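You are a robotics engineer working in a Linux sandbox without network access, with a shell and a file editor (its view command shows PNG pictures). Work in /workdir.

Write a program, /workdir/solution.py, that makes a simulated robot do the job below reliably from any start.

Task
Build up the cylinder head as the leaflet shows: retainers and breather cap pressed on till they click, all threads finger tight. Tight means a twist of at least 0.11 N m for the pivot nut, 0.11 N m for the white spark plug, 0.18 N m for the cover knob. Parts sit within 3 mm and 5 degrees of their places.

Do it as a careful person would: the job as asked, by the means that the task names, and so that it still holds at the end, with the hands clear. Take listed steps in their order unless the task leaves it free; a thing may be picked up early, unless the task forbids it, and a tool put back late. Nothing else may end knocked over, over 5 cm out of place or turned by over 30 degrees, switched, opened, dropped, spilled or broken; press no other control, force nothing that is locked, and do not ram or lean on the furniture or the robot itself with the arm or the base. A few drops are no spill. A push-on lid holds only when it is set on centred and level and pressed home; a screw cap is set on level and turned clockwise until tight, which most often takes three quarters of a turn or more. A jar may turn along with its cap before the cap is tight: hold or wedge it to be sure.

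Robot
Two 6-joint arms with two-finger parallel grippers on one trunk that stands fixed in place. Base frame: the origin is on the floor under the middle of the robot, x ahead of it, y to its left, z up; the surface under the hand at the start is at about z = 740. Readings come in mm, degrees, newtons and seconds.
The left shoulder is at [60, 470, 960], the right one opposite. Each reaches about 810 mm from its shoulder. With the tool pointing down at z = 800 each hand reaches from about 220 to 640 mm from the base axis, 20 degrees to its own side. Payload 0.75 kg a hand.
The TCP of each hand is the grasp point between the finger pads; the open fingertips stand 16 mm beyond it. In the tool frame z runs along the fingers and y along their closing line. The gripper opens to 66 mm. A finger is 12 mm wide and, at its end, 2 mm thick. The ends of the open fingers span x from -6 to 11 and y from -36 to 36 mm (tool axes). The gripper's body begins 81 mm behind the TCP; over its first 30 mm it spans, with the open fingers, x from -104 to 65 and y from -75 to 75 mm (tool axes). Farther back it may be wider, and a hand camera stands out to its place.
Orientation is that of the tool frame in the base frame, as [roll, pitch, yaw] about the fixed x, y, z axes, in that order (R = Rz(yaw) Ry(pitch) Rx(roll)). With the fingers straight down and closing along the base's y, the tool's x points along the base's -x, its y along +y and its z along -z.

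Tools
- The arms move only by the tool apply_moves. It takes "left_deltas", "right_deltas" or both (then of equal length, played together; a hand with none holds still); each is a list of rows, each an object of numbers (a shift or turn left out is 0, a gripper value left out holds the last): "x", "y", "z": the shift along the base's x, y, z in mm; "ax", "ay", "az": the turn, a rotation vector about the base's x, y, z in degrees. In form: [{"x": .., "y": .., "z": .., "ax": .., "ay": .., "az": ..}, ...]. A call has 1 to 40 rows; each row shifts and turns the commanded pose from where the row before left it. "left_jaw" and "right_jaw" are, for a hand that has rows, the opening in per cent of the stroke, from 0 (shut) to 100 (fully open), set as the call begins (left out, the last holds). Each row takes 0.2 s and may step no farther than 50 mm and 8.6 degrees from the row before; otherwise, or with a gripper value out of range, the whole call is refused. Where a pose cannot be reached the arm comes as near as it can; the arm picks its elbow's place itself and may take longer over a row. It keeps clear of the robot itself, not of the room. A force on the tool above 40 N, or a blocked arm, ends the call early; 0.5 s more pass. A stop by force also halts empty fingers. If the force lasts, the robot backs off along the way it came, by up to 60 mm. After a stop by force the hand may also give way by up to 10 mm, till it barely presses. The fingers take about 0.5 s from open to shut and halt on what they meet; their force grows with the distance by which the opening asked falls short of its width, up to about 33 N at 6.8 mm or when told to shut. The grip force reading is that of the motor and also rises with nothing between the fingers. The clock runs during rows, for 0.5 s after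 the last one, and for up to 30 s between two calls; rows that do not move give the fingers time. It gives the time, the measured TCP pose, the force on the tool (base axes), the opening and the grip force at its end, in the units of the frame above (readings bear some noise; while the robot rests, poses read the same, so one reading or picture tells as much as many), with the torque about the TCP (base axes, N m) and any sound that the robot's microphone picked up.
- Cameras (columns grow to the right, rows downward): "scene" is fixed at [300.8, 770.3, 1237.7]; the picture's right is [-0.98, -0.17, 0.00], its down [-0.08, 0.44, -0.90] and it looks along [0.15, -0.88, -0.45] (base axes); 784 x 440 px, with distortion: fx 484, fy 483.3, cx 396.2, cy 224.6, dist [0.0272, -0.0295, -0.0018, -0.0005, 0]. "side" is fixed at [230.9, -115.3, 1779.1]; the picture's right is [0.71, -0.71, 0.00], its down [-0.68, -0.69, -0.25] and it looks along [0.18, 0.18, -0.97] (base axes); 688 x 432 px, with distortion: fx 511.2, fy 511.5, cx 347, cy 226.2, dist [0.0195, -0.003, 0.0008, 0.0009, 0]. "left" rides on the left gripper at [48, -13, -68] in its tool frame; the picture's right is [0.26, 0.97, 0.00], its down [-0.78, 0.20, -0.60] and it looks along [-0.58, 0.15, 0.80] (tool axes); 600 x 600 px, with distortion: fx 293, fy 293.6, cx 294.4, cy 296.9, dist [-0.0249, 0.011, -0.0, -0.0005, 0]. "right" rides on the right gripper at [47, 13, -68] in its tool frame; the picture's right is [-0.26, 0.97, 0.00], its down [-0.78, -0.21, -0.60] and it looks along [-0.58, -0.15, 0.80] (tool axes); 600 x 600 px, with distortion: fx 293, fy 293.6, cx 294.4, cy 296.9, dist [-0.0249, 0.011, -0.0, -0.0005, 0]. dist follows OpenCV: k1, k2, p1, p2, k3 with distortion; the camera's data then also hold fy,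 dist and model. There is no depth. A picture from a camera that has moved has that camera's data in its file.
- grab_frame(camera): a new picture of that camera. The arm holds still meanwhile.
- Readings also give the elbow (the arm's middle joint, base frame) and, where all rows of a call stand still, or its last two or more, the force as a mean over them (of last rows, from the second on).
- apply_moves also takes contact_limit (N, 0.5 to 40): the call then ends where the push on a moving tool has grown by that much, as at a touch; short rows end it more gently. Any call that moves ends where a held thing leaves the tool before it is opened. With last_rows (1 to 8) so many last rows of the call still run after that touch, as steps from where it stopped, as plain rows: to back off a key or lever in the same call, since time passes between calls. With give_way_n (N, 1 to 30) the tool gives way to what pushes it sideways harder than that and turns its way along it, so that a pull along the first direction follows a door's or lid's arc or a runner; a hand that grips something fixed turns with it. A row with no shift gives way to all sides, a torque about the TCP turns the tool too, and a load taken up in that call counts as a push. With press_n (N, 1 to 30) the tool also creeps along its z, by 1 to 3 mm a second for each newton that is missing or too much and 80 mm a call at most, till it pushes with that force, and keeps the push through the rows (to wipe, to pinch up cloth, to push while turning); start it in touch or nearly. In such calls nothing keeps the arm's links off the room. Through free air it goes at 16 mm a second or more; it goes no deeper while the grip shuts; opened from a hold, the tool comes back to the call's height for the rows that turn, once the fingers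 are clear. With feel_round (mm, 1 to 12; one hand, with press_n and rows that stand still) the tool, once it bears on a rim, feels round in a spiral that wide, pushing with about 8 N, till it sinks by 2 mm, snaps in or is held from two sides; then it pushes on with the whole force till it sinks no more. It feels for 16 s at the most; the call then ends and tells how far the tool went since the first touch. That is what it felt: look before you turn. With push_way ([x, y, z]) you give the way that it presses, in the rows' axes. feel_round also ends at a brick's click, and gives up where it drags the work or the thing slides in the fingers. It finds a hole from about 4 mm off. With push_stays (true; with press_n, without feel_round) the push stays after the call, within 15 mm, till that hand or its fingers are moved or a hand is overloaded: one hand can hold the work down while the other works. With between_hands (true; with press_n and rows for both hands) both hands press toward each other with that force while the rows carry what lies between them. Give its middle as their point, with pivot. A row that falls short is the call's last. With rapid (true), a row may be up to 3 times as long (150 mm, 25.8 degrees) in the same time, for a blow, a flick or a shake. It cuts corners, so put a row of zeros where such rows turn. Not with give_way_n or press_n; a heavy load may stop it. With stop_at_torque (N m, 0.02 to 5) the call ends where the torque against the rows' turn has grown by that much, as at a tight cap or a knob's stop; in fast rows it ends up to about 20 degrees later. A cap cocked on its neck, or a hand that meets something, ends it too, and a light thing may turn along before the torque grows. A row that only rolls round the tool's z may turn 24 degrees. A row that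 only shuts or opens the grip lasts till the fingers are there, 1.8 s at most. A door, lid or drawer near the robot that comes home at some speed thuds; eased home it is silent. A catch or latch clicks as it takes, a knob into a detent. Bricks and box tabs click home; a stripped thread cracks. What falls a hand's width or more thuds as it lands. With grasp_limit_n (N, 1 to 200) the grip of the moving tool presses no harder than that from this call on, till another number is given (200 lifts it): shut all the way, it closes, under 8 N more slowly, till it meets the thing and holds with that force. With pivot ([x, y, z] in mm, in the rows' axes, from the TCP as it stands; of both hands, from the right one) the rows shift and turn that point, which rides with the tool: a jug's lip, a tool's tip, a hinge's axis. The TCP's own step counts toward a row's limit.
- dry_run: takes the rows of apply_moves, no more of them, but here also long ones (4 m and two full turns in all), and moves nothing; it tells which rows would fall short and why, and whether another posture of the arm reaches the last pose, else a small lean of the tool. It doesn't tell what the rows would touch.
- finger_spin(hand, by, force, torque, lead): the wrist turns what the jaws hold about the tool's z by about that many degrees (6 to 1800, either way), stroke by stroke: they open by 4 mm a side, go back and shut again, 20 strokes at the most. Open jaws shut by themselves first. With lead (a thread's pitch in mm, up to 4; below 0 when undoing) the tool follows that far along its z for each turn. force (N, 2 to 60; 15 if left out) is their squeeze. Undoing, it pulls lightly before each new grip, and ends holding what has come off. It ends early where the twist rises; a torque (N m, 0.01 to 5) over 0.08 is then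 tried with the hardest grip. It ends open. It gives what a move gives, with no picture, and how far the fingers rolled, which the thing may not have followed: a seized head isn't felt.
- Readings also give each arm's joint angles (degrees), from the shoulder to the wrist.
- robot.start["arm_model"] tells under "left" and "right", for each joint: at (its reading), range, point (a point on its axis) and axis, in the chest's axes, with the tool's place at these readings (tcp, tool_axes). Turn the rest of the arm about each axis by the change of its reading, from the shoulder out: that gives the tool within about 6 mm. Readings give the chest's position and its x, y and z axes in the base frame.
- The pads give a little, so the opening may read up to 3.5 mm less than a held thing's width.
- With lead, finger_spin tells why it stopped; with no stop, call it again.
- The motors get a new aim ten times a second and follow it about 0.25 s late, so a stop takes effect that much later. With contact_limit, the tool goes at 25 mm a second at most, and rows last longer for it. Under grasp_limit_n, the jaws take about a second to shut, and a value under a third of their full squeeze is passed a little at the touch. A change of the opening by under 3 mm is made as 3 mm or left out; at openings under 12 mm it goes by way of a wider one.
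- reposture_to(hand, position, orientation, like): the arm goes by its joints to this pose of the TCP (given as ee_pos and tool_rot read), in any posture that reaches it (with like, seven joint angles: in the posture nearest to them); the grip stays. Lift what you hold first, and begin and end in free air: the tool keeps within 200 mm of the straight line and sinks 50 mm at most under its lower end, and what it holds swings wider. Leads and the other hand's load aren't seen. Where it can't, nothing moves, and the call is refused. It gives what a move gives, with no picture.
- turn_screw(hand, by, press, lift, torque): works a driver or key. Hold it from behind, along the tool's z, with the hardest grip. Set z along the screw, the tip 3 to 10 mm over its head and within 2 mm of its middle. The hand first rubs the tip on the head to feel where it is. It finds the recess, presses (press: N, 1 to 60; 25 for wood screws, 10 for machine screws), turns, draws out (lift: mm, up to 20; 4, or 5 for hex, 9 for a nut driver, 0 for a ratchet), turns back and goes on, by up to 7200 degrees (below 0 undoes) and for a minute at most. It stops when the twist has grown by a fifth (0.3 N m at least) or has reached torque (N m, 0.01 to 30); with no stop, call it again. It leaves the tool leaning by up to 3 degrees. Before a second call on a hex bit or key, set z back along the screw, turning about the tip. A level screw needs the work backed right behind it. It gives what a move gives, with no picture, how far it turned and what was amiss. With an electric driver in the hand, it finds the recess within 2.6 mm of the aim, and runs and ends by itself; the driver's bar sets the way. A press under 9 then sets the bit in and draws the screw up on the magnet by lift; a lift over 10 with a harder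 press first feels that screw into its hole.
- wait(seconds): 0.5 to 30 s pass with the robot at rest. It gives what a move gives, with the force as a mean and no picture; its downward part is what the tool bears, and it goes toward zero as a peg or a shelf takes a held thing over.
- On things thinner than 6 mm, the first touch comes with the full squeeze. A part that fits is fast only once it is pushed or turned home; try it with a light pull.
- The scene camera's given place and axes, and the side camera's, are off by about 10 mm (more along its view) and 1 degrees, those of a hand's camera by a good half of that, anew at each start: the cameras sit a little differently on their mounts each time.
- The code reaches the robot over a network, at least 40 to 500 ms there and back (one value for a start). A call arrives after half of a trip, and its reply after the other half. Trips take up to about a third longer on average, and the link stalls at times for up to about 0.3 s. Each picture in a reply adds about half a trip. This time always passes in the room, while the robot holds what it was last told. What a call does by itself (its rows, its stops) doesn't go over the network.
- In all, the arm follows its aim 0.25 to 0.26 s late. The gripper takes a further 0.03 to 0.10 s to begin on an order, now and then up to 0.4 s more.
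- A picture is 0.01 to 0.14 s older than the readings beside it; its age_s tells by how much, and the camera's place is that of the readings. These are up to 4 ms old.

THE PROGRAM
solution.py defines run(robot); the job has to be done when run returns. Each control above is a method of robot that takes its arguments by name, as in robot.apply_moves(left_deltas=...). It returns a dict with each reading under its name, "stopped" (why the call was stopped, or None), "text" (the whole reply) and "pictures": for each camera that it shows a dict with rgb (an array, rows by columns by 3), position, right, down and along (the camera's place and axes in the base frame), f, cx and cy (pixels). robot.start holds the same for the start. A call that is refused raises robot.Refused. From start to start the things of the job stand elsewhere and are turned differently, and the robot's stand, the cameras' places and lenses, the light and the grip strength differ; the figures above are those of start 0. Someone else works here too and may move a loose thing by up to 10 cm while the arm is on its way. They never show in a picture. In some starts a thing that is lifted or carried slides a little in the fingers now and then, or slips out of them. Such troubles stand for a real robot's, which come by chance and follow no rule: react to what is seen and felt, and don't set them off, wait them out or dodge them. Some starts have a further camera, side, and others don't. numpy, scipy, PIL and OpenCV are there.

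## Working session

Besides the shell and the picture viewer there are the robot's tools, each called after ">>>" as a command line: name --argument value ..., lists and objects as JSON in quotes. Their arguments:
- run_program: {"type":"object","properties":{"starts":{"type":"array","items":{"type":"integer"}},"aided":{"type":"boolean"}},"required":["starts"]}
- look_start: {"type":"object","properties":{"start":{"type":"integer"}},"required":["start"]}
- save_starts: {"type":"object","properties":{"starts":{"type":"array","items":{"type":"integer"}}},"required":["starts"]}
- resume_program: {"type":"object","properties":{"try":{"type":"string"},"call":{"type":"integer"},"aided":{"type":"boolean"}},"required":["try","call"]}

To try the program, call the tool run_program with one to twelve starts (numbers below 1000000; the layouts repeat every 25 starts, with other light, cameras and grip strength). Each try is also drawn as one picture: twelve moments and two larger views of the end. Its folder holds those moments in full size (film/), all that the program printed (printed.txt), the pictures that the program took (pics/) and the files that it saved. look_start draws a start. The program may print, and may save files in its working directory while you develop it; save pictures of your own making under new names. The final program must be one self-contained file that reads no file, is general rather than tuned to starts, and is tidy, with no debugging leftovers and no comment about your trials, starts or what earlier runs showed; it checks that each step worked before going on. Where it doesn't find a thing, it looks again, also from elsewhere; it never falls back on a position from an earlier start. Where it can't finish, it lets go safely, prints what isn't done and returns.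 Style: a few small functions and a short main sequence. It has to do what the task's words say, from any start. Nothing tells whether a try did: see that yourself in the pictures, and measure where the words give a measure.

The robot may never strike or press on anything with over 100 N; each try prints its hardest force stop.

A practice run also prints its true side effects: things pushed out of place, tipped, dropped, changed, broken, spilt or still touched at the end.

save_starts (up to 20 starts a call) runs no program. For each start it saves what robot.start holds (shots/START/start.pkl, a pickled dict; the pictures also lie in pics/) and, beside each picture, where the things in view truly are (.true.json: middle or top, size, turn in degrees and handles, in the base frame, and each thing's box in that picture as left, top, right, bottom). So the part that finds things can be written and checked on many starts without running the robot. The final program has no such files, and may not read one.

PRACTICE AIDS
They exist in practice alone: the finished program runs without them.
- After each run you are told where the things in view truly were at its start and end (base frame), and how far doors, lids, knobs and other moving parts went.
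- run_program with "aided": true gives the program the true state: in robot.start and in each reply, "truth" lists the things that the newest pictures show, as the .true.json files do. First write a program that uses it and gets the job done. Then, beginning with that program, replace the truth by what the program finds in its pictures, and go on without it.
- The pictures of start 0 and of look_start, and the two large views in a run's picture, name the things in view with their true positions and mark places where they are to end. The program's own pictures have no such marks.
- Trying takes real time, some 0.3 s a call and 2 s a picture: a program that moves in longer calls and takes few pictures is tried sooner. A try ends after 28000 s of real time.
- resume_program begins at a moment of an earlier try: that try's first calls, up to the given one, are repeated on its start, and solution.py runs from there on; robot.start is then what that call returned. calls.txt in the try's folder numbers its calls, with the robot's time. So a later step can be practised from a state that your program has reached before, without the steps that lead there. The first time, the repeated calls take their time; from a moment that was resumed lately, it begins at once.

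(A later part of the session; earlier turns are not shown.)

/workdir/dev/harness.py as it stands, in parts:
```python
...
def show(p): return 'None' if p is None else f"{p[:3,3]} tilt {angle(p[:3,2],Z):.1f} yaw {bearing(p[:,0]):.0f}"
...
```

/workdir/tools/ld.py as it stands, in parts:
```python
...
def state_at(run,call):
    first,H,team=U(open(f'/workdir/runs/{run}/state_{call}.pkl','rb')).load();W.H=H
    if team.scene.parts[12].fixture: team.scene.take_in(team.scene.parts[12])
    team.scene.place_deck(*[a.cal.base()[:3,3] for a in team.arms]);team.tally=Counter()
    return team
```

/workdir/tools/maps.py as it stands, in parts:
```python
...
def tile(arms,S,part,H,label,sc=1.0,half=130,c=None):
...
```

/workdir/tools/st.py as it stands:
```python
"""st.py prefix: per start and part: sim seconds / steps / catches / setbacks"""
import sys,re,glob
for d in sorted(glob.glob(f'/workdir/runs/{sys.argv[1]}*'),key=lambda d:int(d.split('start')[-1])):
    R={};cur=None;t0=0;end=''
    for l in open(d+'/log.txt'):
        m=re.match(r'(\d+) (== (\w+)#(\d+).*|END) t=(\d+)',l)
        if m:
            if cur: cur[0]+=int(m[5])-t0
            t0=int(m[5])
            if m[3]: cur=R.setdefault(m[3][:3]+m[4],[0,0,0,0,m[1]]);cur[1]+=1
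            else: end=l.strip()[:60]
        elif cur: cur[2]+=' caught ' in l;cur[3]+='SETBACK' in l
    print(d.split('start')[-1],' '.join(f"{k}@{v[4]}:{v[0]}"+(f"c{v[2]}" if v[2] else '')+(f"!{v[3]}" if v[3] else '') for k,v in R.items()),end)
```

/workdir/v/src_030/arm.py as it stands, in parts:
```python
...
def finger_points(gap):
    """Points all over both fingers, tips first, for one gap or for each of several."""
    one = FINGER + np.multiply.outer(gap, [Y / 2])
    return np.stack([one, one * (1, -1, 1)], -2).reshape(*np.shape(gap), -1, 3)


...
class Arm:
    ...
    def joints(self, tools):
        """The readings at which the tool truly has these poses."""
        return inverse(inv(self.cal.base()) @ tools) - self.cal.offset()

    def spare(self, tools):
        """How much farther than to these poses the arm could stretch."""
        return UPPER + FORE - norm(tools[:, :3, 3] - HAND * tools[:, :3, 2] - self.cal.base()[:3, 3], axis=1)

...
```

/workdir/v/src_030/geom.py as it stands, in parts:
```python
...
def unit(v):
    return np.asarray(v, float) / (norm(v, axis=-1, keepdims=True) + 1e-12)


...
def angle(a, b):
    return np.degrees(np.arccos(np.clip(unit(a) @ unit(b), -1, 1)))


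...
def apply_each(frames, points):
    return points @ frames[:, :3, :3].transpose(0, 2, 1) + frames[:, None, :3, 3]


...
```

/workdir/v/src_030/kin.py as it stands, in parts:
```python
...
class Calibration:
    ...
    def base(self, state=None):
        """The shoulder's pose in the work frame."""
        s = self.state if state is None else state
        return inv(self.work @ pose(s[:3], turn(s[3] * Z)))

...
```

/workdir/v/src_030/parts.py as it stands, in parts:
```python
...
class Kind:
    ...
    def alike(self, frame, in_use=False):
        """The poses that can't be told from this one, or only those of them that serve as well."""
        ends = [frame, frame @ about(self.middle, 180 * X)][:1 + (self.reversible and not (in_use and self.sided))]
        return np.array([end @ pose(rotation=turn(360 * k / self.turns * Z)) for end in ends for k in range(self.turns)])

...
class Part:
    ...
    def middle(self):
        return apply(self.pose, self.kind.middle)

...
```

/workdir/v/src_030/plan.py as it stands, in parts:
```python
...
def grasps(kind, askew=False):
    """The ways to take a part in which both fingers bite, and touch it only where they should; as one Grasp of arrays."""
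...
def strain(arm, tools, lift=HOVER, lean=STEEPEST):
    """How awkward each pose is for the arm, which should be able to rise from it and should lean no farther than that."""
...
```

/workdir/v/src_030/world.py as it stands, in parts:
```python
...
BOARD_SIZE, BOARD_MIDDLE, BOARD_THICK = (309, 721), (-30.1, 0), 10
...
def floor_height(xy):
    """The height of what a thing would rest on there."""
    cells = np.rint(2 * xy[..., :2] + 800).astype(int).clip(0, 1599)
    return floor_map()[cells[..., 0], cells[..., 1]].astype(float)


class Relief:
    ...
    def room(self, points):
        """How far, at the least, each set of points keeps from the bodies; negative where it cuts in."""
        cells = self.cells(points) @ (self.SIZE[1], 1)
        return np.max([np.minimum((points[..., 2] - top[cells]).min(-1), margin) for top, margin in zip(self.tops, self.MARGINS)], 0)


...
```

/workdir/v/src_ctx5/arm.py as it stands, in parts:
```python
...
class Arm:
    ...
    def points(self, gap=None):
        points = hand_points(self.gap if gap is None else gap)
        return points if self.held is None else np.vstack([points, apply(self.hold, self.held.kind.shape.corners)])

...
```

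```bash
cd /workdir && python3 tools/st.py 030 | cut -c1-220
```

```text
176 spr0@58:70 spr1@85:38 ret2@111:77 ret3@156:79 rod4@212:53 rod5@253:68 arm6@302:54 arm7@335:61 nut8@369:273c1 nut9@495:227!4 plu10@588:150 gas11@650:75c1 cov12@713:92!1 kno13@757:239 cap14@856:77 897 END t=1777 real=4
178 spr0@58:68 spr1@85:37 ret2@112:68 ret3@158:95c4 rod4@240:93c4 rod5@344:45 arm6@377:48 arm7@407:129!1 nut8@465:200 nut9@548:191 plu10@633:163 gas11@707:52 cov12@747:187c4!1 kno13@881:250 cap14@993:75 1045 END t=1847 r
181 spr0@57:71 spr1@83:40 ret2@109:734c14!11 ret3@578:1200!19 941 END t=2192 real=4929 not done: ['retainer', 'rod', 'rod'
182 spr0@24:59 spr1@48:32 ret2@73:63 ret3@115:62 rod4@155:50 rod5@198:51 arm6@238:85 arm7@295:85 nut8@351:216 nut9@456:212 plu10@549:180 gas11@636:48 cov12@673:80!1 kno13@726:376!4 cap14@900:232c7!1 1142 END t=1878 real=
184 spr0@24:67 spr1@51:42 ret2@81:58 ret3@124:70 rod4@173:49 rod5@218:83c4 arm6@323:46 arm7@354:91 nut8@414:275 nut9@558:207 plu10@674:164 gas11@762:115!1 cov12@833:62c2 kno13@897:300 cap14@1062:93!1 1133 END t=1766 real
187 spr0@24:64 spr1@57:29 ret2@83:68c1 ret3@141:74c1 rod4@212:86c6 rod5@333:51 arm6@377:53 arm7@423:44 nut8@451:249!1 nut9@605:158 plu10@684:139 gas11@756:48 cov12@796:46 kno13@824:233 cap14@945:62 985 END t=1447 real=41
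188 spr0@24:68 spr1@52:66c3 ret2@105:71 ret3@160:64 rod4@211:42 rod5@248:53 arm6@290:49 arm7@322:50 nut8@357:211 nut9@456:371!1 plu10@638:220 gas11@748:135!1 cov12@816:92c1 kno13@883:337c1 cap14@1081:142 1165 END t=2021 
189 spr0@59:71 spr1@93:43c1 ret2@134:68 ret3@186:63 rod4@232:43 rod5@276:99c1 arm6@361:37 arm7@393:40 nut8@420:212 nut9@530:213 plu10@629:152 gas11@713:49 cov12@749:46 kno13@782:203 cap14@874:105 940 END t=1573 real=4785
192 spr0@24:64 spr1@49:187c1!2 ret2@144:65 ret3@187:72 rod4@231:42 rod5@270:60c1 arm6@324:56 arm7@361:80!1 nut8@403:188 nut9@484:246!1 plu10@610:159 gas11@685:54 cov12@733:88 kno13@787:318c5!3 cap14@980:102 1036 END t=18
193 spr0@24:74c1 spr1@64:34 ret2@89:62c1 ret3@143:128c2 rod4@272:51 rod5@325:40 arm6@365:46 arm7@404:93c1 nut8@484:270 nut9@608:296c1 plu10@741:145 gas11@810:46 cov12@843:50 kno13@892:710!15 
```

```bash
cd /workdir && grep -v "gauge\|lower\|watch" runs/030_start193/log.txt | awk '$1>=890' | cut -c1-230 | head -120
```

```text
892  inspect 0.89 True [ 17.9  -0.3 101.9] tilt 1.0 yaw -1 |true [ 18.   0. 135.] err [ 0.2  0.1 -0.6] yaw 0 tilt 0
892 == knob#13 placed=False t=1381 real=4317 cpu=216
892  plan knob left cost 81 lean 108 w 26.0 gap 41.25212365361618 final False tilt 39
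895 !! SETBACK knob the cover knob does not lie as was thought F [-10.4, 7.1, 3.1] T [0.13, 0.04, -0.09] gap 66.0   
897 == knob#13 placed=False t=1400 real=4351 cpu=220
904 search
904     knob [125.6  28.2   1.4] tilt 88.3 yaw 136 0.37
904 == knob#13 placed=False t=1418 real=4386 cpu=225
904   room [200] None [0. 0. 0.]
904 !! SETBACK knob no hand can take the cover knob F [-12.7, -7.0, 2.0] T [0.11, 0.04, -0.14] gap 66.0   
906 == knob#13 placed=False t=1429 real=4405 cpu=231
913 search
913     knob [123.4  26.2  -3.9] tilt 84.0 yaw 139 0.16
913 == knob#13 placed=False t=1444 real=4433 cpu=235
913   room [200] None [0. 0. 0.]
913 !! SETBACK knob no hand can take the cover knob F [-13.9, 8.1, 2.0] T [0.08, -0.15, -0.07] gap 66.0   
915 == knob#13 placed=False t=1454 real=4451 cpu=242
922 search
922     knob [125.6  29.1   2.1] tilt 88.3 yaw 136 0.14
922 == knob#13 placed=False t=1469 real=4477 cpu=246
922   room [200] None [0. 0. 0.]
922 !! SETBACK knob no hand can take the cover knob F [-13.9, -8.7, 2.2] T [-0.1, 0.12, -0.02] gap 66.0   
924 == knob#13 placed=False t=1479 real=4494 cpu=251
931 search
931     knob [125.5  28.8   1.8] tilt 88.1 yaw 136 0.08
931 == knob#13 placed=False t=1493 real=4524 cpu=255
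931   room [200] None [0. 0. 0.]
931 !! SETBACK knob no hand can take the cover knob F [-10.1, 5.9, 3.1] T [0.09, 0.1, 0.02] gap 66.0   
933 == knob#13 placed=False t=1505 real=4544 cpu=262
940 search
940     knob None 0.08
959 survey
959     knob [  63.8 -424.2   -1.2] tilt 87.1 yaw 88 0.07
959     cap [ 106.5 -174.     3.3] tilt 64.8 yaw 152 0.26
959 == knob#13 placed=False t=1559 real=4657 cpu=282
959  plan knob right cost 36 lean -63 w 26.0 gap 34.521791263744156 final True tilt 31
962 !! SETBACK knob the cover knob does not lie as was thought F [-7.2, 3.3, 4.2] T [0.05, 0.01, 0.04] gap 65.8   
963 == knob#13 placed=False t=1584 real=4722 cpu=286
969   weak look right 0.5
972 search
972     knob None 0.07
991 survey
991     knob [ 205.  -408.7   -6.2] tilt 82.5 yaw -163 0.12
991     cap [ 112.2 -195.1    9. ] tilt 90.1 yaw 61 0.41
991 == knob#13 placed=False t=1644 real=4856 cpu=305
991  plan knob right cost 69 lean 117 w 5.2 gap 17.2 final False tilt 45
994   weak look right 0.5
994 !! SETBACK knob the cover knob does not lie as was thought F [-10.3, -3.9, 4.0] T [-0.05, 0.15, -0.08] gap 17.6   
996 == knob#13 placed=False t=1668 real=4885 cpu=308
1000   weak look right 0.5
1003   weak look right 0.5
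1005   weak look right 0.5
1005 search
1005     knob [ 234.9 -325.6   -4.9] tilt 83.8 yaw -12 0.39
1005 == knob#13 placed=False t=1682 real=4918 cpu=313
1005  plan knob right cost 17 lean -54 w 26.0 gap 38.129006727063235 final True tilt 30
1007   weak look right 0.5
1007 !! SETBACK knob the cover knob does not lie as was thought F [12.3, -2.2, -1.6] T [-0.08, 0.25, 0.19] gap 66.0   
1009 == knob#13 placed=False t=1690 real=5023 cpu=315
1015 search
1015     knob None 0.39
1034 survey
1034     knob [124.4  26.    2.5] tilt 89.8 yaw 138 0.05
1034     cap [ 112.3 -194.7    8.8] tilt 88.8 yaw -119 0.40
1034 == knob#13 placed=False t=1743 real=5261 cpu=333
1034   room [200] None [0. 0. 0.]
1034 !! SETBACK knob no hand can take the cover knob F [-4.5, 14.4, 0.8] T [0.13, 0.06, 0.04] gap 66.0   
1036 == knob#13 placed=False t=1760 real=5291 cpu=339
1043 search
1043     knob [83.2 40.7 14.3] tilt 90.3 yaw 92 0.53
1043 == knob#13 placed=False t=1778 real=5332 cpu=343
1043  plan knob left cost 22 lean 54 w 26.0 gap 38.129006727063235 final True tilt 39
1046 !! SETBACK knob the cover knob does not lie as was thought F [-9.4, 5.2, 2.3] T [0.07, -0.05, -0.16] gap 66.0   
1048 == knob#13 placed=False t=1796 real=5368 cpu=345
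1054 search
1054     knob [223.7  22.7  -8.5] tilt 78.5 yaw 59 0.17
1054 == knob#13 placed=False t=1814 real=5412 cpu=351
1054   room [200] None [0. 0. 0.]
1054 !! SETBACK knob no hand can take the cover knob F [9.3, -7.9, -2.1] T [0.09, 0.09, -0.08] gap 66.0   
1056 == knob#13 placed=False t=1824 real=5436 cpu=357
1063 search
1063     knob [206.6 -88.5  -7.5] tilt 78.5 yaw 71 0.20
1063 == knob#13 placed=False t=1841 real=5476 cpu=361
1063  plan knob right cost 26 lean 45 w 26.0 gap 38.2363961030679 final True tilt 36
1065 !! SETBACK knob the cover knob does not lie as was thought F [13.7, 5.8, -5.5] T [-0.13, -0.01, 0.14] gap 65.7   
1067 == knob#13 placed=False t=1853 real=5500 cpu=363
1073 search
1073     knob None 0.20
1092 survey
1092     knob [124.6  26.2   2.6] tilt 89.7 yaw 138 0.03
1092     cap [ 112.1 -194.8    8.9] tilt 89.8 yaw -119 0.42
1092 == knob#13 placed=False t=1912 real=5650 cpu=382
1092   room [200] None [0. 0. 0.]
1092 !! SETBACK knob no hand can take the cover knob F [-7.1, 5.7, -1.2] T [-0.12, -0.03, 0.11] gap 66.0   
1094 == knob#13 placed=False t=1929 real=5684 cpu=388
1101 search
1101     knob None 0.03
1120 survey
1120     knob [ 178.8 -309.    -8.1] tilt 79.3 yaw 161 0.12
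1120     cap [ 112.2 -194.7    8.4] tilt 88.9 yaw -119 0.46
1120 == knob#13 placed=False t=1984 real=5823 cpu=408
1120   room [104] None [0. 0. 0.]
1120  plan knob right cost 136 lean -108 w 26.0 gap 46.2951430404847 final False tilt 35
1123 !! SETBACK knob the cover knob does not lie as was thought F [-11.1, -0.5, 3.5] T [-0.01, 0.16, 0.0] gap 65.7   
1125 == knob#13 placed=False t=2019 real=5949 cpu=422
1132 search
1132     knob None 0.12
1151 survey
1151     knob [ 230.8 -463.5   -8.6] tilt 78.4 yaw -113 0.11
1151     cap [ 112.  -194.9    9.1] tilt 91.4 yaw 60 0.42
1151 == knob#13 placed=False t=2068 real=6106 cpu=439
1151  plan knob right cost 43 lean -81 w 26.0 gap 39.76529503259282 final True tilt 31
1154   weak look right 0.5
1154 !! SETBACK knob the cover knob does not lie as was thought F [-14.1, -6.0, 15.8] T [0.77, 0.72, 0.65] gap 64.9   
1156 == knob#13 placed=False t=2091 real=6263 cpu=442
1160   weak look right 0.5
1162   weak look right 0.5
1162 search
1162     knob None 0.11
1181 survey
```

View /workdir/runs/030_start193/film.png

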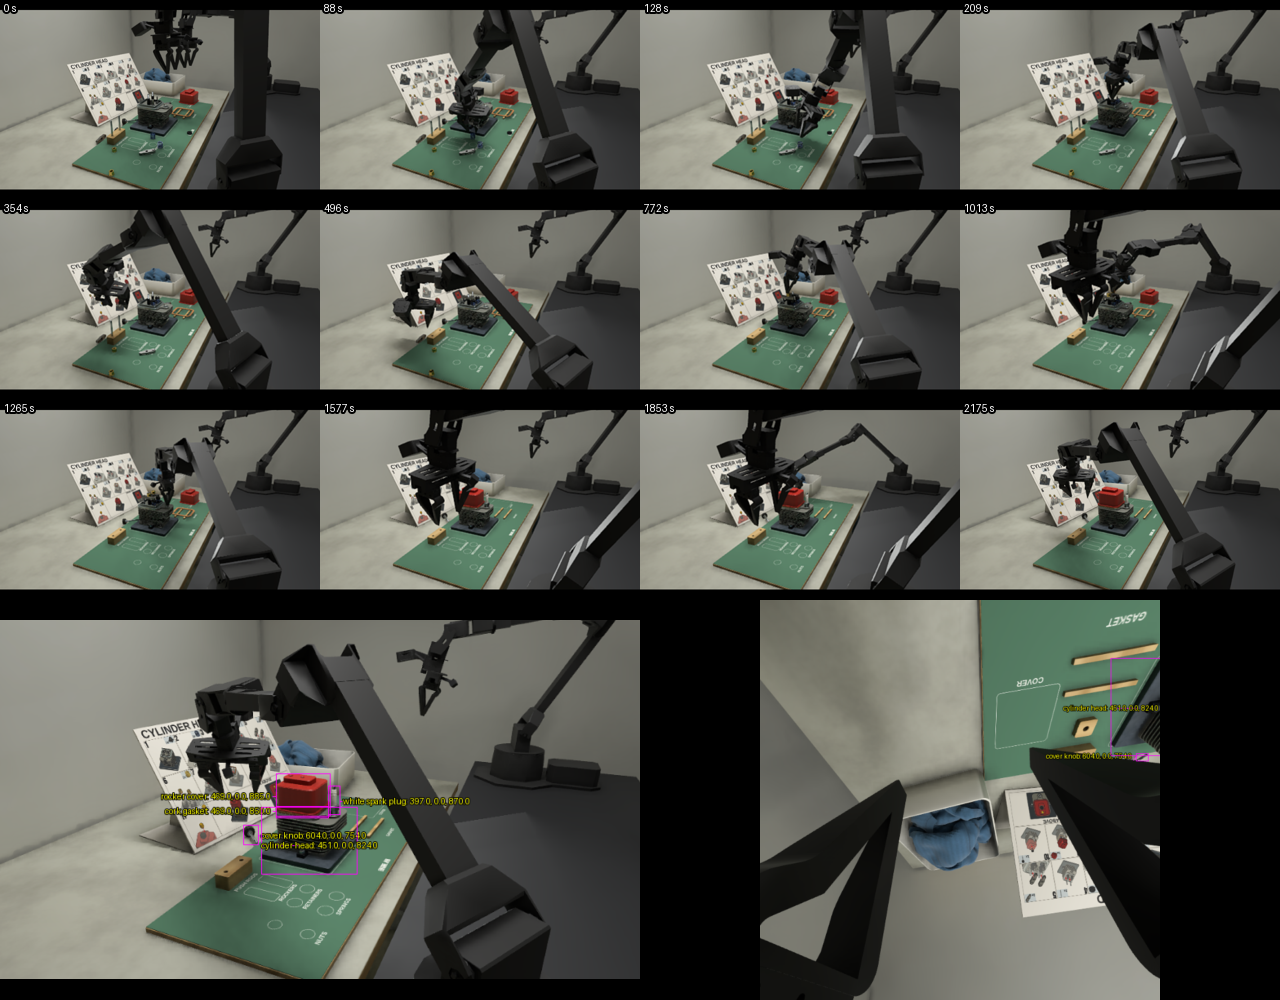

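```bash
cd /workdir && cat tools/ld.py | cut -c1-240; grep -n "knob\|room\|drawn" runs/030_start193/log.txt | head -12 | cut -c1-200; sed -n '/^class Scene/,/def locate/p' src/find.py | head -150
```

```text
"""load(run,call) -> team, offline"""
import sys; sys.path[:0]=['/workdir/tools','/workdir/dev']
from over import *
def state_at(run,call):
    first,H,team=U(open(f'/workdir/runs/{run}/state_{call}.pkl','rb')).load();W.H=H
    if team.scene.parts[12].fixture: team.scene.take_in(team.scene.parts[12])
    team.scene.place_deck(*[a.cal.base()[:3,3] for a in team.arms]);team.tally=Counter()
    return team
13:24     knob [73.2 10.9 14.1] tilt 98.5 yaw 19 0.44
431:892 == knob#13 placed=False t=1381 real=4317 cpu=216
432:892  plan knob left cost 81 lean 108 w 26.0 gap 41.25212365361618 final False tilt 39
433:895 !! SETBACK knob the cover knob does not lie as was thought F [-10.4, 7.1, 3.1] T [0.13, 0.04, -0.09] gap 66.0   
434:897 == knob#13 placed=False t=1400 real=4351 cpu=220
436:904     knob [125.6  28.2   1.4] tilt 88.3 yaw 136 0.37
437:904 == knob#13 placed=False t=1418 real=4386 cpu=225
438:904   room [200] None [0. 0. 0.]
439:904 !! SETBACK knob no hand can take the cover knob F [-12.7, -7.0, 2.0] T [0.11, 0.04, -0.14] gap 66.0   
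440:906 == knob#13 placed=False t=1429 real=4405 cpu=231
442:913     knob [123.4  26.2  -3.9] tilt 84.0 yaw 139 0.16
443:913 == knob#13 placed=False t=1444 real=4433 cpu=235
class Scene:
    """What stands where, as far as it is known."""

    GROUPS = [COVER], [GASKET], [SPRING, NUT, CAP], [KNOB, PLUG, ROCKER, RETAINER, ROD]
    LOOKALIKES = {NUT: CAP, RETAINER: KNOB}

    def __init__(self):
        self.fixtures, self.parts, self.refuted = fixtures(), parts_list(), []
        self.table, self.tub, self.deck, self.stand = TABLE, TUB, None, STAND * (1, 1.6, 1) + 170 * X
        self.home, self.leaflet_found = np.eye(4), False    # home: where the board stood at first

    @property
    def furniture(self):
        return [faces(corners) for corners in (self.table, self.tub, self.deck)]

    @property
    def leaflet(self):
        return faces(self.stand)

    def place_deck(self, left, right):
        """The robot's deck lies under its shoulders."""
        self.deck = apply(pose((left + right) / 2, turn((bearing(left - right) - 90) * Z)), DECK)

    def follow(self, motion):
        """The board has made this motion; what touches the table has stayed behind."""
        back = inv(motion)
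        self.home, self.refuted = back @ self.home, []
        self.table, self.tub, self.deck, self.stand = (apply(back, corners) for corners in (self.table, self.tub, self.deck, self.stand))
        for part in self.parts:
            if part.pose is not None and part.kind.lowest(part.pose) < 3 - BOARD_THICK:
                part.pose, part.sure = settled(part.kind, back @ part.pose), False

    def relief(self, *but):
        bodies = [body for part in self.parts if part not in but for body in part.bodies()]
        return Relief([*self.fixtures.bodies, *RIDGES, self.tub, self.deck, self.stand, *bodies])

    def part_solids(self, *but):
        return [solid for part in self.parts if part not in but for solid in part.solids()]

    def screens(self, *but):
        return [*self.fixtures.solids, *map(faces, RIDGES), self.leaflet, *self.part_solids(*but)]

    def obstacles(self, *but):
        return self.screens(*but) + self.furniture

    def screen(self, picture, part):
        """Note in a picture all that may hide this part."""
        picture.blind = moved(picture.hands + self.screens(part), inv(picture.pose))

    def take_in(self, cover):
        """Once the cover is on, the cameras go by it, and what goes into it follows it."""
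        self.fixtures, cover.fixture = fixtures(cover.bodies(), [apply(cover.pose, rim) for rim in cover.kind.rims]), True
        for part in self.parts[self.parts.index(cover) + 1:]:
            part.goal = pose((cover.pose @ inv(cover.goal) @ part.goal)[:3, 3])

    def place_leaflet(self, pictures):
        for picture in pictures:
            picture.blind = moved(picture.hands + self.fixtures.solids, inv(picture.pose))
            study(picture, self.fixtures.solids + self.furniture)
        found = find_leaflet(pictures)
        if found is not None:
            self.stand, self.leaflet_found = apply(found, STAND), True

    def leads(self, kind, pictures, places, least):
        """Evidence, kind and pose for each place at which such a part may lie."""
        for place in places:
            score, frame = match(pictures, kind, place)
            middle = apply(frame, kind.middle)
            if score > 0 and (floor_height(middle) >= 0 or middle[0] > self.table[:, 0].min()):
                frame, share = decide(kind, frame, best_views(pictures, middle))
                doubts = sum(other is kind and norm(middle - where) < 15 for other, where in self.refuted)
                doubts += 2 * (self.leaflet_found and depth_outside([self.leaflet], apply(frame, kind.hull)).min() < -7)
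                doubts += 9 * any(overlap((kind, frame), (part.kind, part.pose)) for part in self.parts if part.perched)
                note("lead", kind, frame, score, share)  # dev
                score = (score + 0.4 * (share - 0.7)) * 0.6 ** doubts
                if score > least:
                    yield score, kind, frame

    def locate(self, parts, pictures, middle=(20, 0), reach=(255, 450), hints=(), least=0.02):
```

```bash
cd /workdir && grep -v "gauge\|lower\|watch\|draw \[" runs/030_start181/log.txt | cut -c1-200 | sed -n '1,135p'
```

```text
24 survey
24     spring [-147.2   77.2   21. ] tilt 180.0 yaw -102 0.53
24     spring [-153.1  -45.8    0. ] tilt 0.0 yaw 177 0.46
24     retainer [-75.3 140.5  -0. ] tilt 0.0 yaw -0 0.60
24     retainer [128.   93.2  -2.8] tilt 50.1 yaw -1 0.42
24     arm [ 36.8 154.4   0. ] tilt 0.0 yaw -92 0.73
24     arm [-152.4   19.3   -0.1] tilt 0.0 yaw 128 0.72
24     nut [-108.3  324.1    0. ] tilt 0.0 yaw 154 0.51
24     nut [-11.3 303.1   0.1] tilt 0.0 yaw 29 0.48
24     plug [160.8 -91.1  -1.9] tilt 83.0 yaw -33 0.30
24     gasket [ -75.  -165.6    8.1] tilt 0.0 yaw -0 0.49
24     cover [ -22.8 -355.8   -0.6] tilt 0.4 yaw -145 0.52
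24     knob [  88.1 -231.6    3.2] tilt 89.7 yaw -153 0.28
24     cap [168.5 -40.5  -2. ] tilt 88.9 yaw 20 0.51
24   room [4, 17, 4, 200, 19, 13, 4, 4, 4, 4, 3, 3, 9] right [-35.4 -18.5   0. ]
38   drawn [-31.2 -19.7  -0. ] -0.29
57 survey
57     spring [-154.5  -46.1    0.1] tilt 0.0 yaw 4 0.62
57     spring [-149.    77.5    0. ] tilt 0.0 yaw 64 0.50
57     retainer [158.2 113.8 -10.2] tilt 0.0 yaw -0 0.52
57     retainer [-75.1 140.9  -0. ] tilt 0.0 yaw -0 0.46
57     arm [ 37.  154.5  -0. ] tilt 0.0 yaw -92 0.71
57     arm [-152.6   19.2    0. ] tilt 0.0 yaw 128 0.69
57     nut [-11.3 303.2   0.1] tilt 0.0 yaw 152 0.41
57     nut [-108.   324.7   -0. ] tilt 0.0 yaw -94 0.32
57     plug [185.8 -69.7  -0.7] tilt 86.5 yaw -31 0.26
57     gasket [ -75.  -165.4    8.1] tilt 0.0 yaw 180 0.47
57     cover [ -21.4 -355.3   -1.1] tilt 0.4 yaw -145 0.49
57     knob [ 121.6 -212.     4.5] tilt 91.6 yaw 27 0.35
57     cap [198.8 -18.9  -1.4] tilt 88.8 yaw 21 0.52
57 == spring#0 placed=False t=147 real=486 cpu=94
57  plan spring right cost 7 lean 0 w 19 gap 31.0 final True tilt 0
60  confirm [-152.5  -46.4    0. ] tilt 0.0 yaw 120 0.66 |true [-153.  -46.   11.] err [ 0.5 -0.4 -0.5] yaw 92 tilt 0
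62   near 1.00 miss [ 1.  -0.4  0.9] |true [-153.  -46.   11.] err [ 0.4 -0.5 -0.5] yaw 92 tilt 0
64   near 1.00 miss [-0.8  0.2  0.6] |true [-153.  -46.   11.] err [ 0.4 -0.7 -0.5] yaw 92 tilt 0
67 == spring#0 placed=False t=194 real=551 cpu=98
83  inspect 0.99 True [-3.3 20.3 98. ] tilt 1.5 yaw 0 |true [ -4.  19. 107.] err [0.5 1.4 1.5] yaw 46 tilt 0
83 == spring#1 placed=False t=218 real=624 cpu=102
83  plan spring right cost 6 lean 0 w 19 gap 31.0 final True tilt 0
85  confirm [-146.3   76.3    0. ] tilt 0.0 yaw -87 0.63 |true [-146.   77.   11.] err [-0.3 -0.7 -0.5] yaw 42 tilt 0
87   near 1.00 miss [0.2 1.6 1.3] |true [-146.   77.   11.] err [-0.5 -0.5 -0.5] yaw 42 tilt 0
89   near 1.00 miss [-0.3  0.4  0. ] |true [-146.   77.   11.] err [-0.5 -0.5 -0.5] yaw 42 tilt 0
92 == spring#1 placed=False t=235 real=658 cpu=106
109  inspect 1.00 True [ -3.3 -19.8  98.1] tilt 0.9 yaw 0 |true [ -4. -21. 107.] err [0.5 1.2 1.6] yaw 38 tilt 0
109 == retainer#2 placed=False t=258 real=726 cpu=109
109  plan retainer right cost 20 lean 36 w 20 gap 32.3829002166649 final True tilt 36
111  confirm [157.3 113.7 -10. ] tilt 0.0 yaw -0 0.59 |true [159. 112.  -7.] err [-1.7  1.7  0.3] yaw -72 tilt 0
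113   near 0.00 miss [-3.   0.9 -5.4] |true [194. 196.  -7.] err [-36.7 -82.3   0.3] yaw -79 tilt 0
113 !! SETBACK retainer the spring retainer is not under the hand F [-4.4, -3.6, 3.0] T [-0.03, 0.2, -0.05] gap 32.3   
115 == retainer#2 placed=False t=273 real=750 cpu=112
115  plan retainer right cost 20 lean 36 w 20 gap 32.3829002166649 final True tilt 36
117 !! SETBACK retainer the spring retainer does not lie as was thought F [10.7, 5.3, -5.1] T [0.05, -0.1, 0.06] gap 32.3   
118 == retainer#2 placed=False t=278 real=760 cpu=113
125 search
125     retainer [192.6 199.4 -10.2] tilt 0.0 yaw 0 0.53
125 == retainer#2 placed=False t=310 real=822 cpu=131
125   room [200] None [0. 0. 0.]
125 !! SETBACK retainer no hand can take the spring retainer F [-11.3, 9.8, 2.0] T [0.02, 0.2, 0.04] gap 65.9   
127 == retainer#2 placed=False t=326 real=848 cpu=139
135 search
135     retainer [192.2 198.1 -10.3] tilt 0.0 yaw 0 0.30
135 == retainer#2 placed=False t=346 real=888 cpu=144
135   room [200] None [0. 0. 0.]
135 !! SETBACK retainer no hand can take the spring retainer F [-13.1, -8.0, 2.6] T [-0.16, 0.08, -0.02] gap 65.9   
137 == retainer#2 placed=False t=355 real=901 cpu=148
145 search
145     retainer [222.7 120.1 -10. ] tilt 0.0 yaw 0 0.32
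145 == retainer#2 placed=False t=375 real=933 cpu=151
145   room [200] None [0. 0. 0.]
145 !! SETBACK retainer no hand can take the spring retainer F [-14.6, 8.9, 2.0] T [0.09, 0.1, 0.0] gap 65.9   
147 == retainer#2 placed=False t=384 real=946 cpu=155
152   weak look right 0.5
154   weak look right 0.5
154 search
154     retainer [191.4 -22.9 -10. ] tilt 0.0 yaw -0 0.22
154 == retainer#2 placed=False t=406 real=980 cpu=158
154  plan retainer right cost 11 lean 18 w 20 gap 32.374906415512314 final True tilt 18
156   weak look right 0.5
156  confirm [187.8 -23.  -10. ] tilt 0.0 yaw 0 0.08 |true [194. 196.  -7.] err [  -6.2 -219.     0.4] yaw -79 tilt 0
158   weak look right 0.5
158   near 0.65 miss [ 0.   1.4 -3.3] |true [194. 196.  -7.] err [  -4.6 -218.5    0.4] yaw -79 tilt 0
160   weak look right 0.5
160   near 0.60 miss [ 2.   1.  -0.7] |true [194. 196.  -7.] err [  -3.2 -218.1    0.4] yaw -79 tilt 0
162   weak look right 0.5
162   near 0.60 miss [-0.4  0.7  0.4] |true [194. 196.  -7.] err [  -3.4 -218.2    0.4] yaw -79 tilt 0
165   weak look right 0.5
165 == retainer#2 placed=False t=422 real=1014 cpu=160
196   caught [ -2.4  20.1 133.5] roll 35.8 F [-6.5, -2.7, 13.7] T [0.19, 0.14, -0.14] gap 16.5   [ -3.7  19.4 133.1]
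226   caught [ -3.7  20.6 132.3] roll 34.3 F [0.5, 3.8, 17.5] T [0.03, 0.31, -0.14] gap 16.5   [ -5.   19.8 132.4]
250   caught [ -2.7  20.  132.2] roll 35.2 F [-7.3, -1.0, 16.6] T [0.28, 0.18, -0.12] gap 16.5   [ -4.4  19.1 131.4]
268   caught [ -0.5  20.6 133.5] roll 33.8 F [-3.9, 0.0, 14.9] T [0.18, 0.17, -0.2] gap 16.5   [ -2.1  19.8 132.3]
277   caught [ -2.3  23.1 133.3] roll 34.0 F [-3.8, -3.9, 11.3] T [-0.13, 0.18, -0.04] gap 16.5   [ -4.   22.3 132. ]
286   caught [ -2.5  21.6 133.3] roll 34.7 F [-6.2, -5.2, 10.7] T [-0.05, -0.03, -0.12] gap 16.5   [ -4.2  20.8 132.3]
307   caught [ -3.6  19.3 132.3] roll 33.2 F [1.4, 4.7, 19.3] T [0.02, 0.44, -0.09] gap 16.5   [ -4.7  18.4 132.3]
310 !! SETBACK retainer the spring retainer does not go in F [-3.2, -1.4, -2.7] T [0.06, 0.0, -0.1] gap 16.5   
311 == retainer#2 placed=False t=572 real=1718 cpu=176
339   caught [ -4.8  19.3 132.3] roll -154.0 F [5.9, 5.5, 10.3] T [0.1, -0.13, 0.09] gap 16.5   [ -4.4  20.8 132.4]
351   caught [ -2.9  19.5 132.4] roll -162.6 F [-3.3, -4.5, 14.2] T [-0.07, 0.06, 0.06] gap 16.5   [ -2.3  21.1 132. ]
375   caught [ -4.9  19.9 133.3] roll -165.1 F [-6.2, -6.9, 14.1] T [0.03, 0.02, 0.04] gap 16.5   [ -4.9  21.1 133. ]
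399   caught [ -1.2  18.4 132. ] roll -166.3 F [-4.0, -3.7, 14.5] T [-0.04, 0.11, 0.03] gap 16.5   [ -0.4  20.2 131.3]
423   caught [ -3.8  21.3 131.9] roll -164.2 F [-4.0, -4.4, 16.2] T [-0.13, 0.09, 0.01] gap 16.5   [ -3.2  22.9 131.4]
447   caught [ -7.2  24.3 131.1] roll -155.0 F [-4.5, -1.4, 14.6] T [-0.04, -0.04, 0.0] gap 16.5   [ -6.9  25.5 130.3]
471   caught [ -1.9  15.5 129.5] roll -167.8 F [-8.4, -8.8, 16.5] T [0.1, 0.22, 0.14] gap 16.5   [ -3.   16.1 130.3]
474 !! SETBACK retainer the spring retainer does not go in F [0.9, 1.4, -5.1] T [0.05, -0.08, -0.11] gap 14.7   
476 == retainer#2 placed=False t=752 real=2485 cpu=194
481 !! SETBACK retainer the spring retainer can't be put there as it is held F [-0.1, -0.5, -5.0] T [0.08, -0.04, -0.06] gap 14.7   
483 == retainer#2 placed=False t=767 real=2517 cpu=196
486 !! SETBACK retainer the spring retainer can't be put there as it is held F [-1.1, 0.8, -6.1] T [0.14, -0.03, -0.08] gap 14.7   
487 == retainer#2 placed=False t=773 real=2530 cpu=198
498  aside [  58.3 -280.7    0. ] tilt 0.0 yaw 62 0.08 |true [-74. 141.   4.] err [ 132.3 -421.7   -0.6] yaw -33 tilt 0
498 == retainer#2 placed=False t=794 real=2581 cpu=200
498  plan retainer right cost 8 lean 0 w 20 gap 32.4 final True tilt 0
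500 !! SETBACK retainer the spring retainer does not lie as was thought F [8.8, 0.9, -3.9] T [-0.01, -0.01, -0.01] gap 65.6   
502 == retainer#2 placed=False t=800 real=2589 cpu=201
508 search
508     retainer [ 201.3 -162.   -10. ] tilt 0.0 yaw -0 0.19
508 == retainer#2 placed=False t=820 real=2619 cpu=205
508  plan retainer right cost 10 lean 0 w 20 gap 32.4 final True tilt 0
510 !! SETBACK retainer the spring retainer does not lie as was thought F [-7.0, -2.6, 1.7] T [-0.09, 0.06, 0.06] gap 65.6   
512 == retainer#2 placed=False t=832 real=2634 cpu=207
518 search
518     retainer None 0.21
537 survey
537     retainer [-75.5 140.5  -0. ] tilt 0.0 yaw 0 0.51
537     retainer [192.  198.5 -10.1] tilt 0.0 yaw 0 0.19
537     arm [-152.6   19.2   -0. ] tilt 0.0 yaw 128 0.80
537     arm [ 36.9 154.5  -0.1] tilt 0.0 yaw -91 0.71
537     nut [-11.4 303.2   0.1] tilt 0.0 yaw 96 0.56
537     nut [-108.   324.1   -0. ] tilt 0.0 yaw -95 0.49
537     plug [185.4 -70.4  -0. ] tilt 90.2 yaw -33 0.25
537     gasket [ -75.  -165.7    8.1] tilt 0.0 yaw -180 0.51
537     cover [ -22.6 -355.4   -0.9] tilt 0.4 yaw -145 0.54
537     knob [ 120.  -212.     2.8] tilt 89.9 yaw -153 0.26
537     cap [  67.  -269.9    8.2] tilt 86.3 yaw 59 0.48
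537 == retainer#2 placed=False t=901 real=2739 cpu=235
```

```bash
cd /workdir && cat > tools/why.py <<'E'
from ld import *
run,call,n=sys.argv[1],int(sys.argv[2]),int(sys.argv[3])
team=state_at(run,call);scene=team.scene;part=scene.parts[n];print(show(part.pose),'middle',part.middle(),'leaflet',scene.leaflet_found)
print('stand',scene.stand.round());print('board',BOARD_MIDDLE,BOARD_SIZE,'home',scene.home[:3,3])
relief=scene.relief()
for arm in team.arms:
    print(arm.side,'base',arm.cal.base()[:3,3],'dist',norm((part.middle()-arm.cal.base()[:3,3])[:2]))
    g=grasps(part.kind,True);starts=part.kind.alike(part.pose,in_use=True);tools=(starts[:,None]@g.tool).reshape(-1,4,4);gaps=np.tile(g.gap,len(starts))
    tilt=angle(tools[:,:3,2],-Z);sp=arm.spare(tools);print(' n',len(tools),'tilt<65',(tilt<65.5).sum(),'spare ok',((tilt<65.5)&(sp>-14)).sum(),'max spare',sp[tilt<65.5].max(), 'tilt<80',sp[tilt<80].max())
    s=strain(arm,tools);k=np.flatnonzero(np.isfinite(s));print(' strain finite',len(k),s[k].min() if len(k) else None)
    if len(k):
        k=k[np.argsort(s[k])][:3000];T=tools[k];points=apply_each(T,finger_points(gaps[k]));ways=unit(Z-T[:,2,1:2]*T[:,:3,1])[:,None]
        b0=relief.room(apply_each(T,BODY));b1=relief.room(apply_each(T,HOUSING.corners)+HOVER*ways);touch=relief.room(points);fin=np.min([relief.room(points+h*ways) for h in (6,15,40)],0);fl=(points[...,2]>floor_height(points)).all(1)
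        print(' body',(b0>=3).sum(),'hover',(b1>=3).sum(),'touch',(touch>=-3).sum(),'finger',(fin>=0).sum(),'floor',fl.sum())
        ok=(touch>=-3)&(fin>=0)&fl
        for j in np.flatnonzero(ok)[np.argsort(-np.minimum(b0,b1)[ok])][:6]: print('  ',f'strain {s[k[j]]:.0f} body {b0[j]:.1f} {b1[j]:.1f} touch {touch[j]:.1f} fin {fin[j]:.1f} tilt {tilt[k[j]]:.0f} z',T[j,:3,2].round(2),'q',arm.joints(T[j]))
E
export OMP_NUM_THREADS=1; cd tools; (python3 why.py 030_start181 125 2 > /tmp/a.txt 2>&1 & python3 why.py 030_start193 904 13 > /tmp/b.txt 2>&1; wait); cat /tmp/a.txt /tmp/b.txt; cat ../src/world.py
```

```text
[192.6 199.4 -10.2] tilt 0.0 yaw 0 middle [192.6 199.4  -6.8] leaflet True
stand [[ 388. -277.  251.]
 [ 353.  141.  251.]
 [ 204.  129.   -9.]
 [ 238. -290.   -9.]
 [ 386. -277.  252.]
 [ 352.  141.  252.]
 [ 202.  129.   -8.]
 [ 236. -290.   -8.]
 [ 390.  154.  -10.]
 [ 389.  154.  -10.]
 [ 425. -284.  -10.]
 [ 426. -284.  -10.]]
board (-30.1, 0) (309, 721) home [31.1 19.9  0. ]
left base [-363.4  645.2  210.7] dist 712.6841214118147
 n 64080 tilt<65 22176 spare ok 3994 max spare 73.12439758047287 tilt<80 75.79000686015524
 strain finite 208 163.145786954299
 body 20 hover 188 touch 84 finger 114 floor 20
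   strain 169 body 0.0 2.3 touch 1.0 fin 4.5 tilt 45 z [ 0.5 -0.5 -0.7] q [ -39.3   65.1   53.1  -11.6   17.6 -157. ]
   strain 169 body 0.0 2.3 touch 1.0 fin 3.0 tilt 45 z [ 0.5 -0.5 -0.7] q [ -39.3   65.1   53.1  -11.6   17.6 -157. ]
   strain 163 body -1.5 12.0 touch 2.3 fin 3.0 tilt 45 z [ 0.6 -0.3 -0.7] q [-43.3  65.3  51.2  29.3  20.1 -29.2]
   strain 163 body -1.5 12.0 touch 2.3 fin 4.5 tilt 45 z [ 0.6 -0.3 -0.7] q [-43.3  65.3  51.2  29.3  20.1 -29.2]
   strain 168 body -1.5 12.0 touch 1.0 fin 4.5 tilt 45 z [ 0.6 -0.3 -0.7] q [-43.4  65.3  52.5  30.9  18.9 149. ]
   strain 168 body -1.5 12.0 touch 1.0 fin 1.5 tilt 45 z [ 0.6 -0.3 -0.7] q [-43.4  65.3  52.5  30.9  18.9 149. ]
right base [-362.3 -305.4  210.6] dist 750.1303623478697
 n 64080 tilt<65 22176 spare ok 1942 max spare 36.41752259626924 tilt<80 39.868635375018016
 strain finite 0 None
[125.6  28.2   1.4] tilt 88.3 yaw 136 middle [153.1   2.    2.5] leaflet True
stand [[ 324. -329.  251.]
 [ 378.   88.  251.]
 [ 229.  107.   -9.]
 [ 176. -310.   -9.]
 [ 323. -329.  252.]
 [ 376.   88.  252.]
 [ 228.  107.   -8.]
 [ 174. -310.   -8.]
 [ 417.   93.  -10.]
 [ 416.   93.  -10.]
 [ 360. -343.  -10.]
 [ 361. -344.  -10.]]
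board (-30.1, 0) (309, 721) home [0. 0. 0.]
left base [-383.2  470.6  210. ] dist 712.1654433660217
 n 81840 tilt<65 23196 spare ok 3938 max spare 65.62188307539805 tilt<80 68.54346406633454
 strain finite 86 163.15706215606104
 body 0 hover 16 touch 47 finger 36 floor 34
   strain 173 body -11.8 12.0 touch 0.0 fin 3.0 tilt 56 z [ 0.5 -0.7 -0.6] q [-37.6  65.4  56.  -73.7  13.8  50.9]
   strain 173 body -11.8 12.0 touch 1.5 fin 4.5 tilt 56 z [ 0.5 -0.7 -0.6] q [-37.6  65.4  56.  -73.7  13.8  50.9]
   strain 176 body -25.8 12.0 touch 1.5 fin 3.0 tilt 56 z [ 0.5 -0.7 -0.6] q [ -37.9   65.1   57.7  -78.5   13.3 -124.2]
   strain 176 body -25.8 12.0 touch 0.5 fin 4.5 tilt 56 z [ 0.5 -0.7 -0.6] q [ -37.9   65.1   57.7  -78.5   13.3 -124.2]
   strain 164 body -45.2 3.0 touch 1.5 fin 1.8 tilt 47 z [ 0.5 -0.5 -0.7] q [-41.7  65.4  49.8  -4.1  15.7   9.4]
   strain 164 body -45.2 3.0 touch 3.0 fin 3.0 tilt 47 z [ 0.5 -0.5 -0.7] q [-41.7  65.4  49.8  -4.1  15.7   9.4]
right base [-404.9 -469.2  212.4] dist 730.3966140956708
 n 81840 tilt<65 23196 spare ok 3496 max spare 55.74878529015564 tilt<80 58.97076899197759
 strain finite 0 None
from sight import *

# ---------------------------------------------------------------- the work
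# Work frame: the origin is on the board under the middle of the head, x points to the leaflet.

BOARD_SIZE, BOARD_MIDDLE, BOARD_THICK = (309, 721), (-30.1, 0), 10
TABLE_HEIGHT = 740
SIDES = (20, -20)

# size, middle, corner radius, bottom and top
BLOCKS = [(BOARD_SIZE, BOARD_MIDDLE, 0, -BOARD_THICK, 0), ((32.6, 82.6), (80.3, 175.5), 4, 0, 29.5),
          ((39.7, 90.9), (82.5, -176.3), 4, 0, 21), ((34.4, 34.4), (18.2, -165.6), 4, 0, 11.3),
          ((8, 120), (-52.5, -165), 0, 0, 8), ((8, 120), (-97.5, -165), 0, 0, 8),
          ((159.5, 163.5), (0, 0), 5, 0, 11), ((141.6, 100.4), (0, 0), 18.5, 11, 90), ((98, 94), (18, 0), 18.5, 90, 98)]
RIDGES = [*band(plate((79, 74), 0, 98, (18, 0)), plate((74, 69), 0, 98, (18, 0)), 104), post(11.6, 90, 98, (-54.2, 0))]
TUB = prism(plate((320, 250), 0, -BOARD_THICK, (250, -560)), 85)
DECK = prism(plate((500, 1500), 0, -250, (-110, 0)), -120)     # from between the shoulders
TABLE = prism(plate((2000, 3000), 0, -500, (780, 0)), -BOARD_THICK)

BLUE, YELLOW, CORK, RED, BLACK, WHITE, STEEL = range(7)


def fixtures(more_solids=(), more_rims=()):
    """The board with its print, the holders and the bare head."""
    solids = [prism(plate(size, radius, bottom, middle), top) for size, middle, radius, bottom, top in BLOCKS]
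    solids += [post(7.4, 98, 118, (18, 0))]
    for y in SIDES:
        solids += [post(5.5, 98, 128, (18, y)), post(3.8, 128, 147, (18, y)), post(2.6, 104, 127, (-4, y))]
    rims = [ring(11.6, 98, (-54.2, 0)), ring(7.9, 98, (-54.2, 0)), plate((77.2, 71.5), 7.4, 104, (18, 0)),
            ring(7.2, 21, (82.5, -150.6)), ring(3.1, 21, (82.5, -205.8)), ring(4.7, 11.3, (18.2, -165.6))]
    prints = [ring(13.9, 0, (x, y)) for x in (-125, -65) for y in (150, 200)]
    prints += [ring(11.8, 0, (x, 270.1)) for x in (-124.7, -65)]
    prints += [plate((66.8, 25.3), 5, 0, (3.5, y)) for y in (150, 200)]
    prints += [plate((167.2, 172.2), 5, 0), plate((107.2, 104.2), 5, 0, (-15.2, -285.7))]
    return Shape([*solids, *more_solids], [*rims, *more_rims], prints, step=4)


@cache
def floor_map():
    heights = np.full((1600, 1600), -BOARD_THICK, np.float32)
    for size, middle, radius, _, top in BLOCKS:
        cv2.fillConvexPoly(heights, np.int32(np.rint(2 * plate(size, radius, 0, middle)[:, 1::-1] + 800)), top)
    return heights


def floor_height(xy):
    """The height of what a thing would rest on there."""
    cells = np.rint(2 * xy[..., :2] + 800).astype(int).clip(0, 1599)
    return floor_map()[cells[..., 0], cells[..., 1]].astype(float)


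class Relief:
    """A height map of convex bodies on the table, also widened by several margins."""

    CELL, SIZE, MARGINS = 1.5, np.array([640, 1000]), np.float32([-1.5, 0, 1.5, 3, 4.5, 7.5, 12, 24])

    def __init__(self, bodies):
        top, sky = np.full(self.SIZE, -BOARD_THICK, np.float32), 1e6 * Z
        for corners in bodies:
            window = tuple(slice(low, high + 1) for low, high in zip(self.cells(corners.min(0)), self.cells(corners.max(0))))
            xy = (np.mgrid[window].reshape(2, -1).T - self.SIZE / 2) * self.CELL
            height = sky[2] * (1 - entry(faces(corners), sky, np.c_[xy, np.zeros(len(xy))] - sky))
            top[window] = np.maximum(top[window], height.reshape(top[window].shape))
        layers = [cv2.erode(top, None), top]
        for k in range(round(self.MARGINS[-1] / self.CELL)):
            layers.append(cv2.dilate(layers[-1], cv2.getStructuringElement((cv2.MORPH_RECT, cv2.MORPH_CROSS)[k % 2], (3, 3))))
        self.tops = np.array([layers[round(margin / self.CELL) + 1].ravel() for margin in self.MARGINS])

    def cells(self, points):
        return np.rint(points[..., :2] / self.CELL + self.SIZE / 2).astype(int).clip(0, self.SIZE - 1)

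    def room(self, points):
        """How far, at the least, each set of points keeps from the bodies; negative where it cuts in."""
        cells = self.cells(points) @ (self.SIZE[1], 1)
        return np.max([np.minimum((points[..., 2] - top[cells]).min(-1), margin) for top, margin in zip(self.tops, self.MARGINS)], 0)


def find_board(pictures):
    """The rough pose of the work frame in the base frame, from the board's green."""
    grid = np.dstack([*np.mgrid[0:1000:8, -1000:1000:8], np.full((125, 250), TABLE_HEIGHT + BOARD_THICK)])
    green, seen = np.zeros((2, *grid.shape[:2]), np.float32)
    for picture in pictures:
        points = apply(inv(picture.pose), grid)
        r, g, b = sample(cv2.blur(np.float32(picture.rgb), (3, 3)), picture.pixels(points)).transpose(2, 0, 1) + 4
        shown = picture.shows(points.reshape(-1, 3)).reshape(seen.shape)
        green += shown * (g > 1.27 * r) * (g > b) * (b > 0.7 * g)
        seen += shown * (g > 0.4 * np.percentile(picture.rgb, 90))
    vote, fits = green / np.maximum(np.maximum(seen, green), 1), []
    for yaw in np.arange(-30, 30.1, 1.5):
        cells = np.dstack(np.mgrid[-440:441:8, -440:441:8]) @ turn(yaw * Z)[:2, :2]
        inside = (np.abs(cells - BOARD_MIDDLE) < np.divide(BOARD_SIZE, 2)).all(2) & (np.abs(cells) > 80).any(2)
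        score = cv2.filter2D(vote, -1, np.float32(inside), borderType=cv2.BORDER_CONSTANT)
        score = cv2.GaussianBlur(score, (0, 0), 2)
        fits.append((score.max(), yaw, grid.reshape(-1, 3)[score.argmax()]))
    score, yaw, place = max(fits, key=lambda found: found[0] * (1 - (found[1] / 100) ** 2))
    return pose(place, turn(yaw * Z)) if score > 300 else None
```

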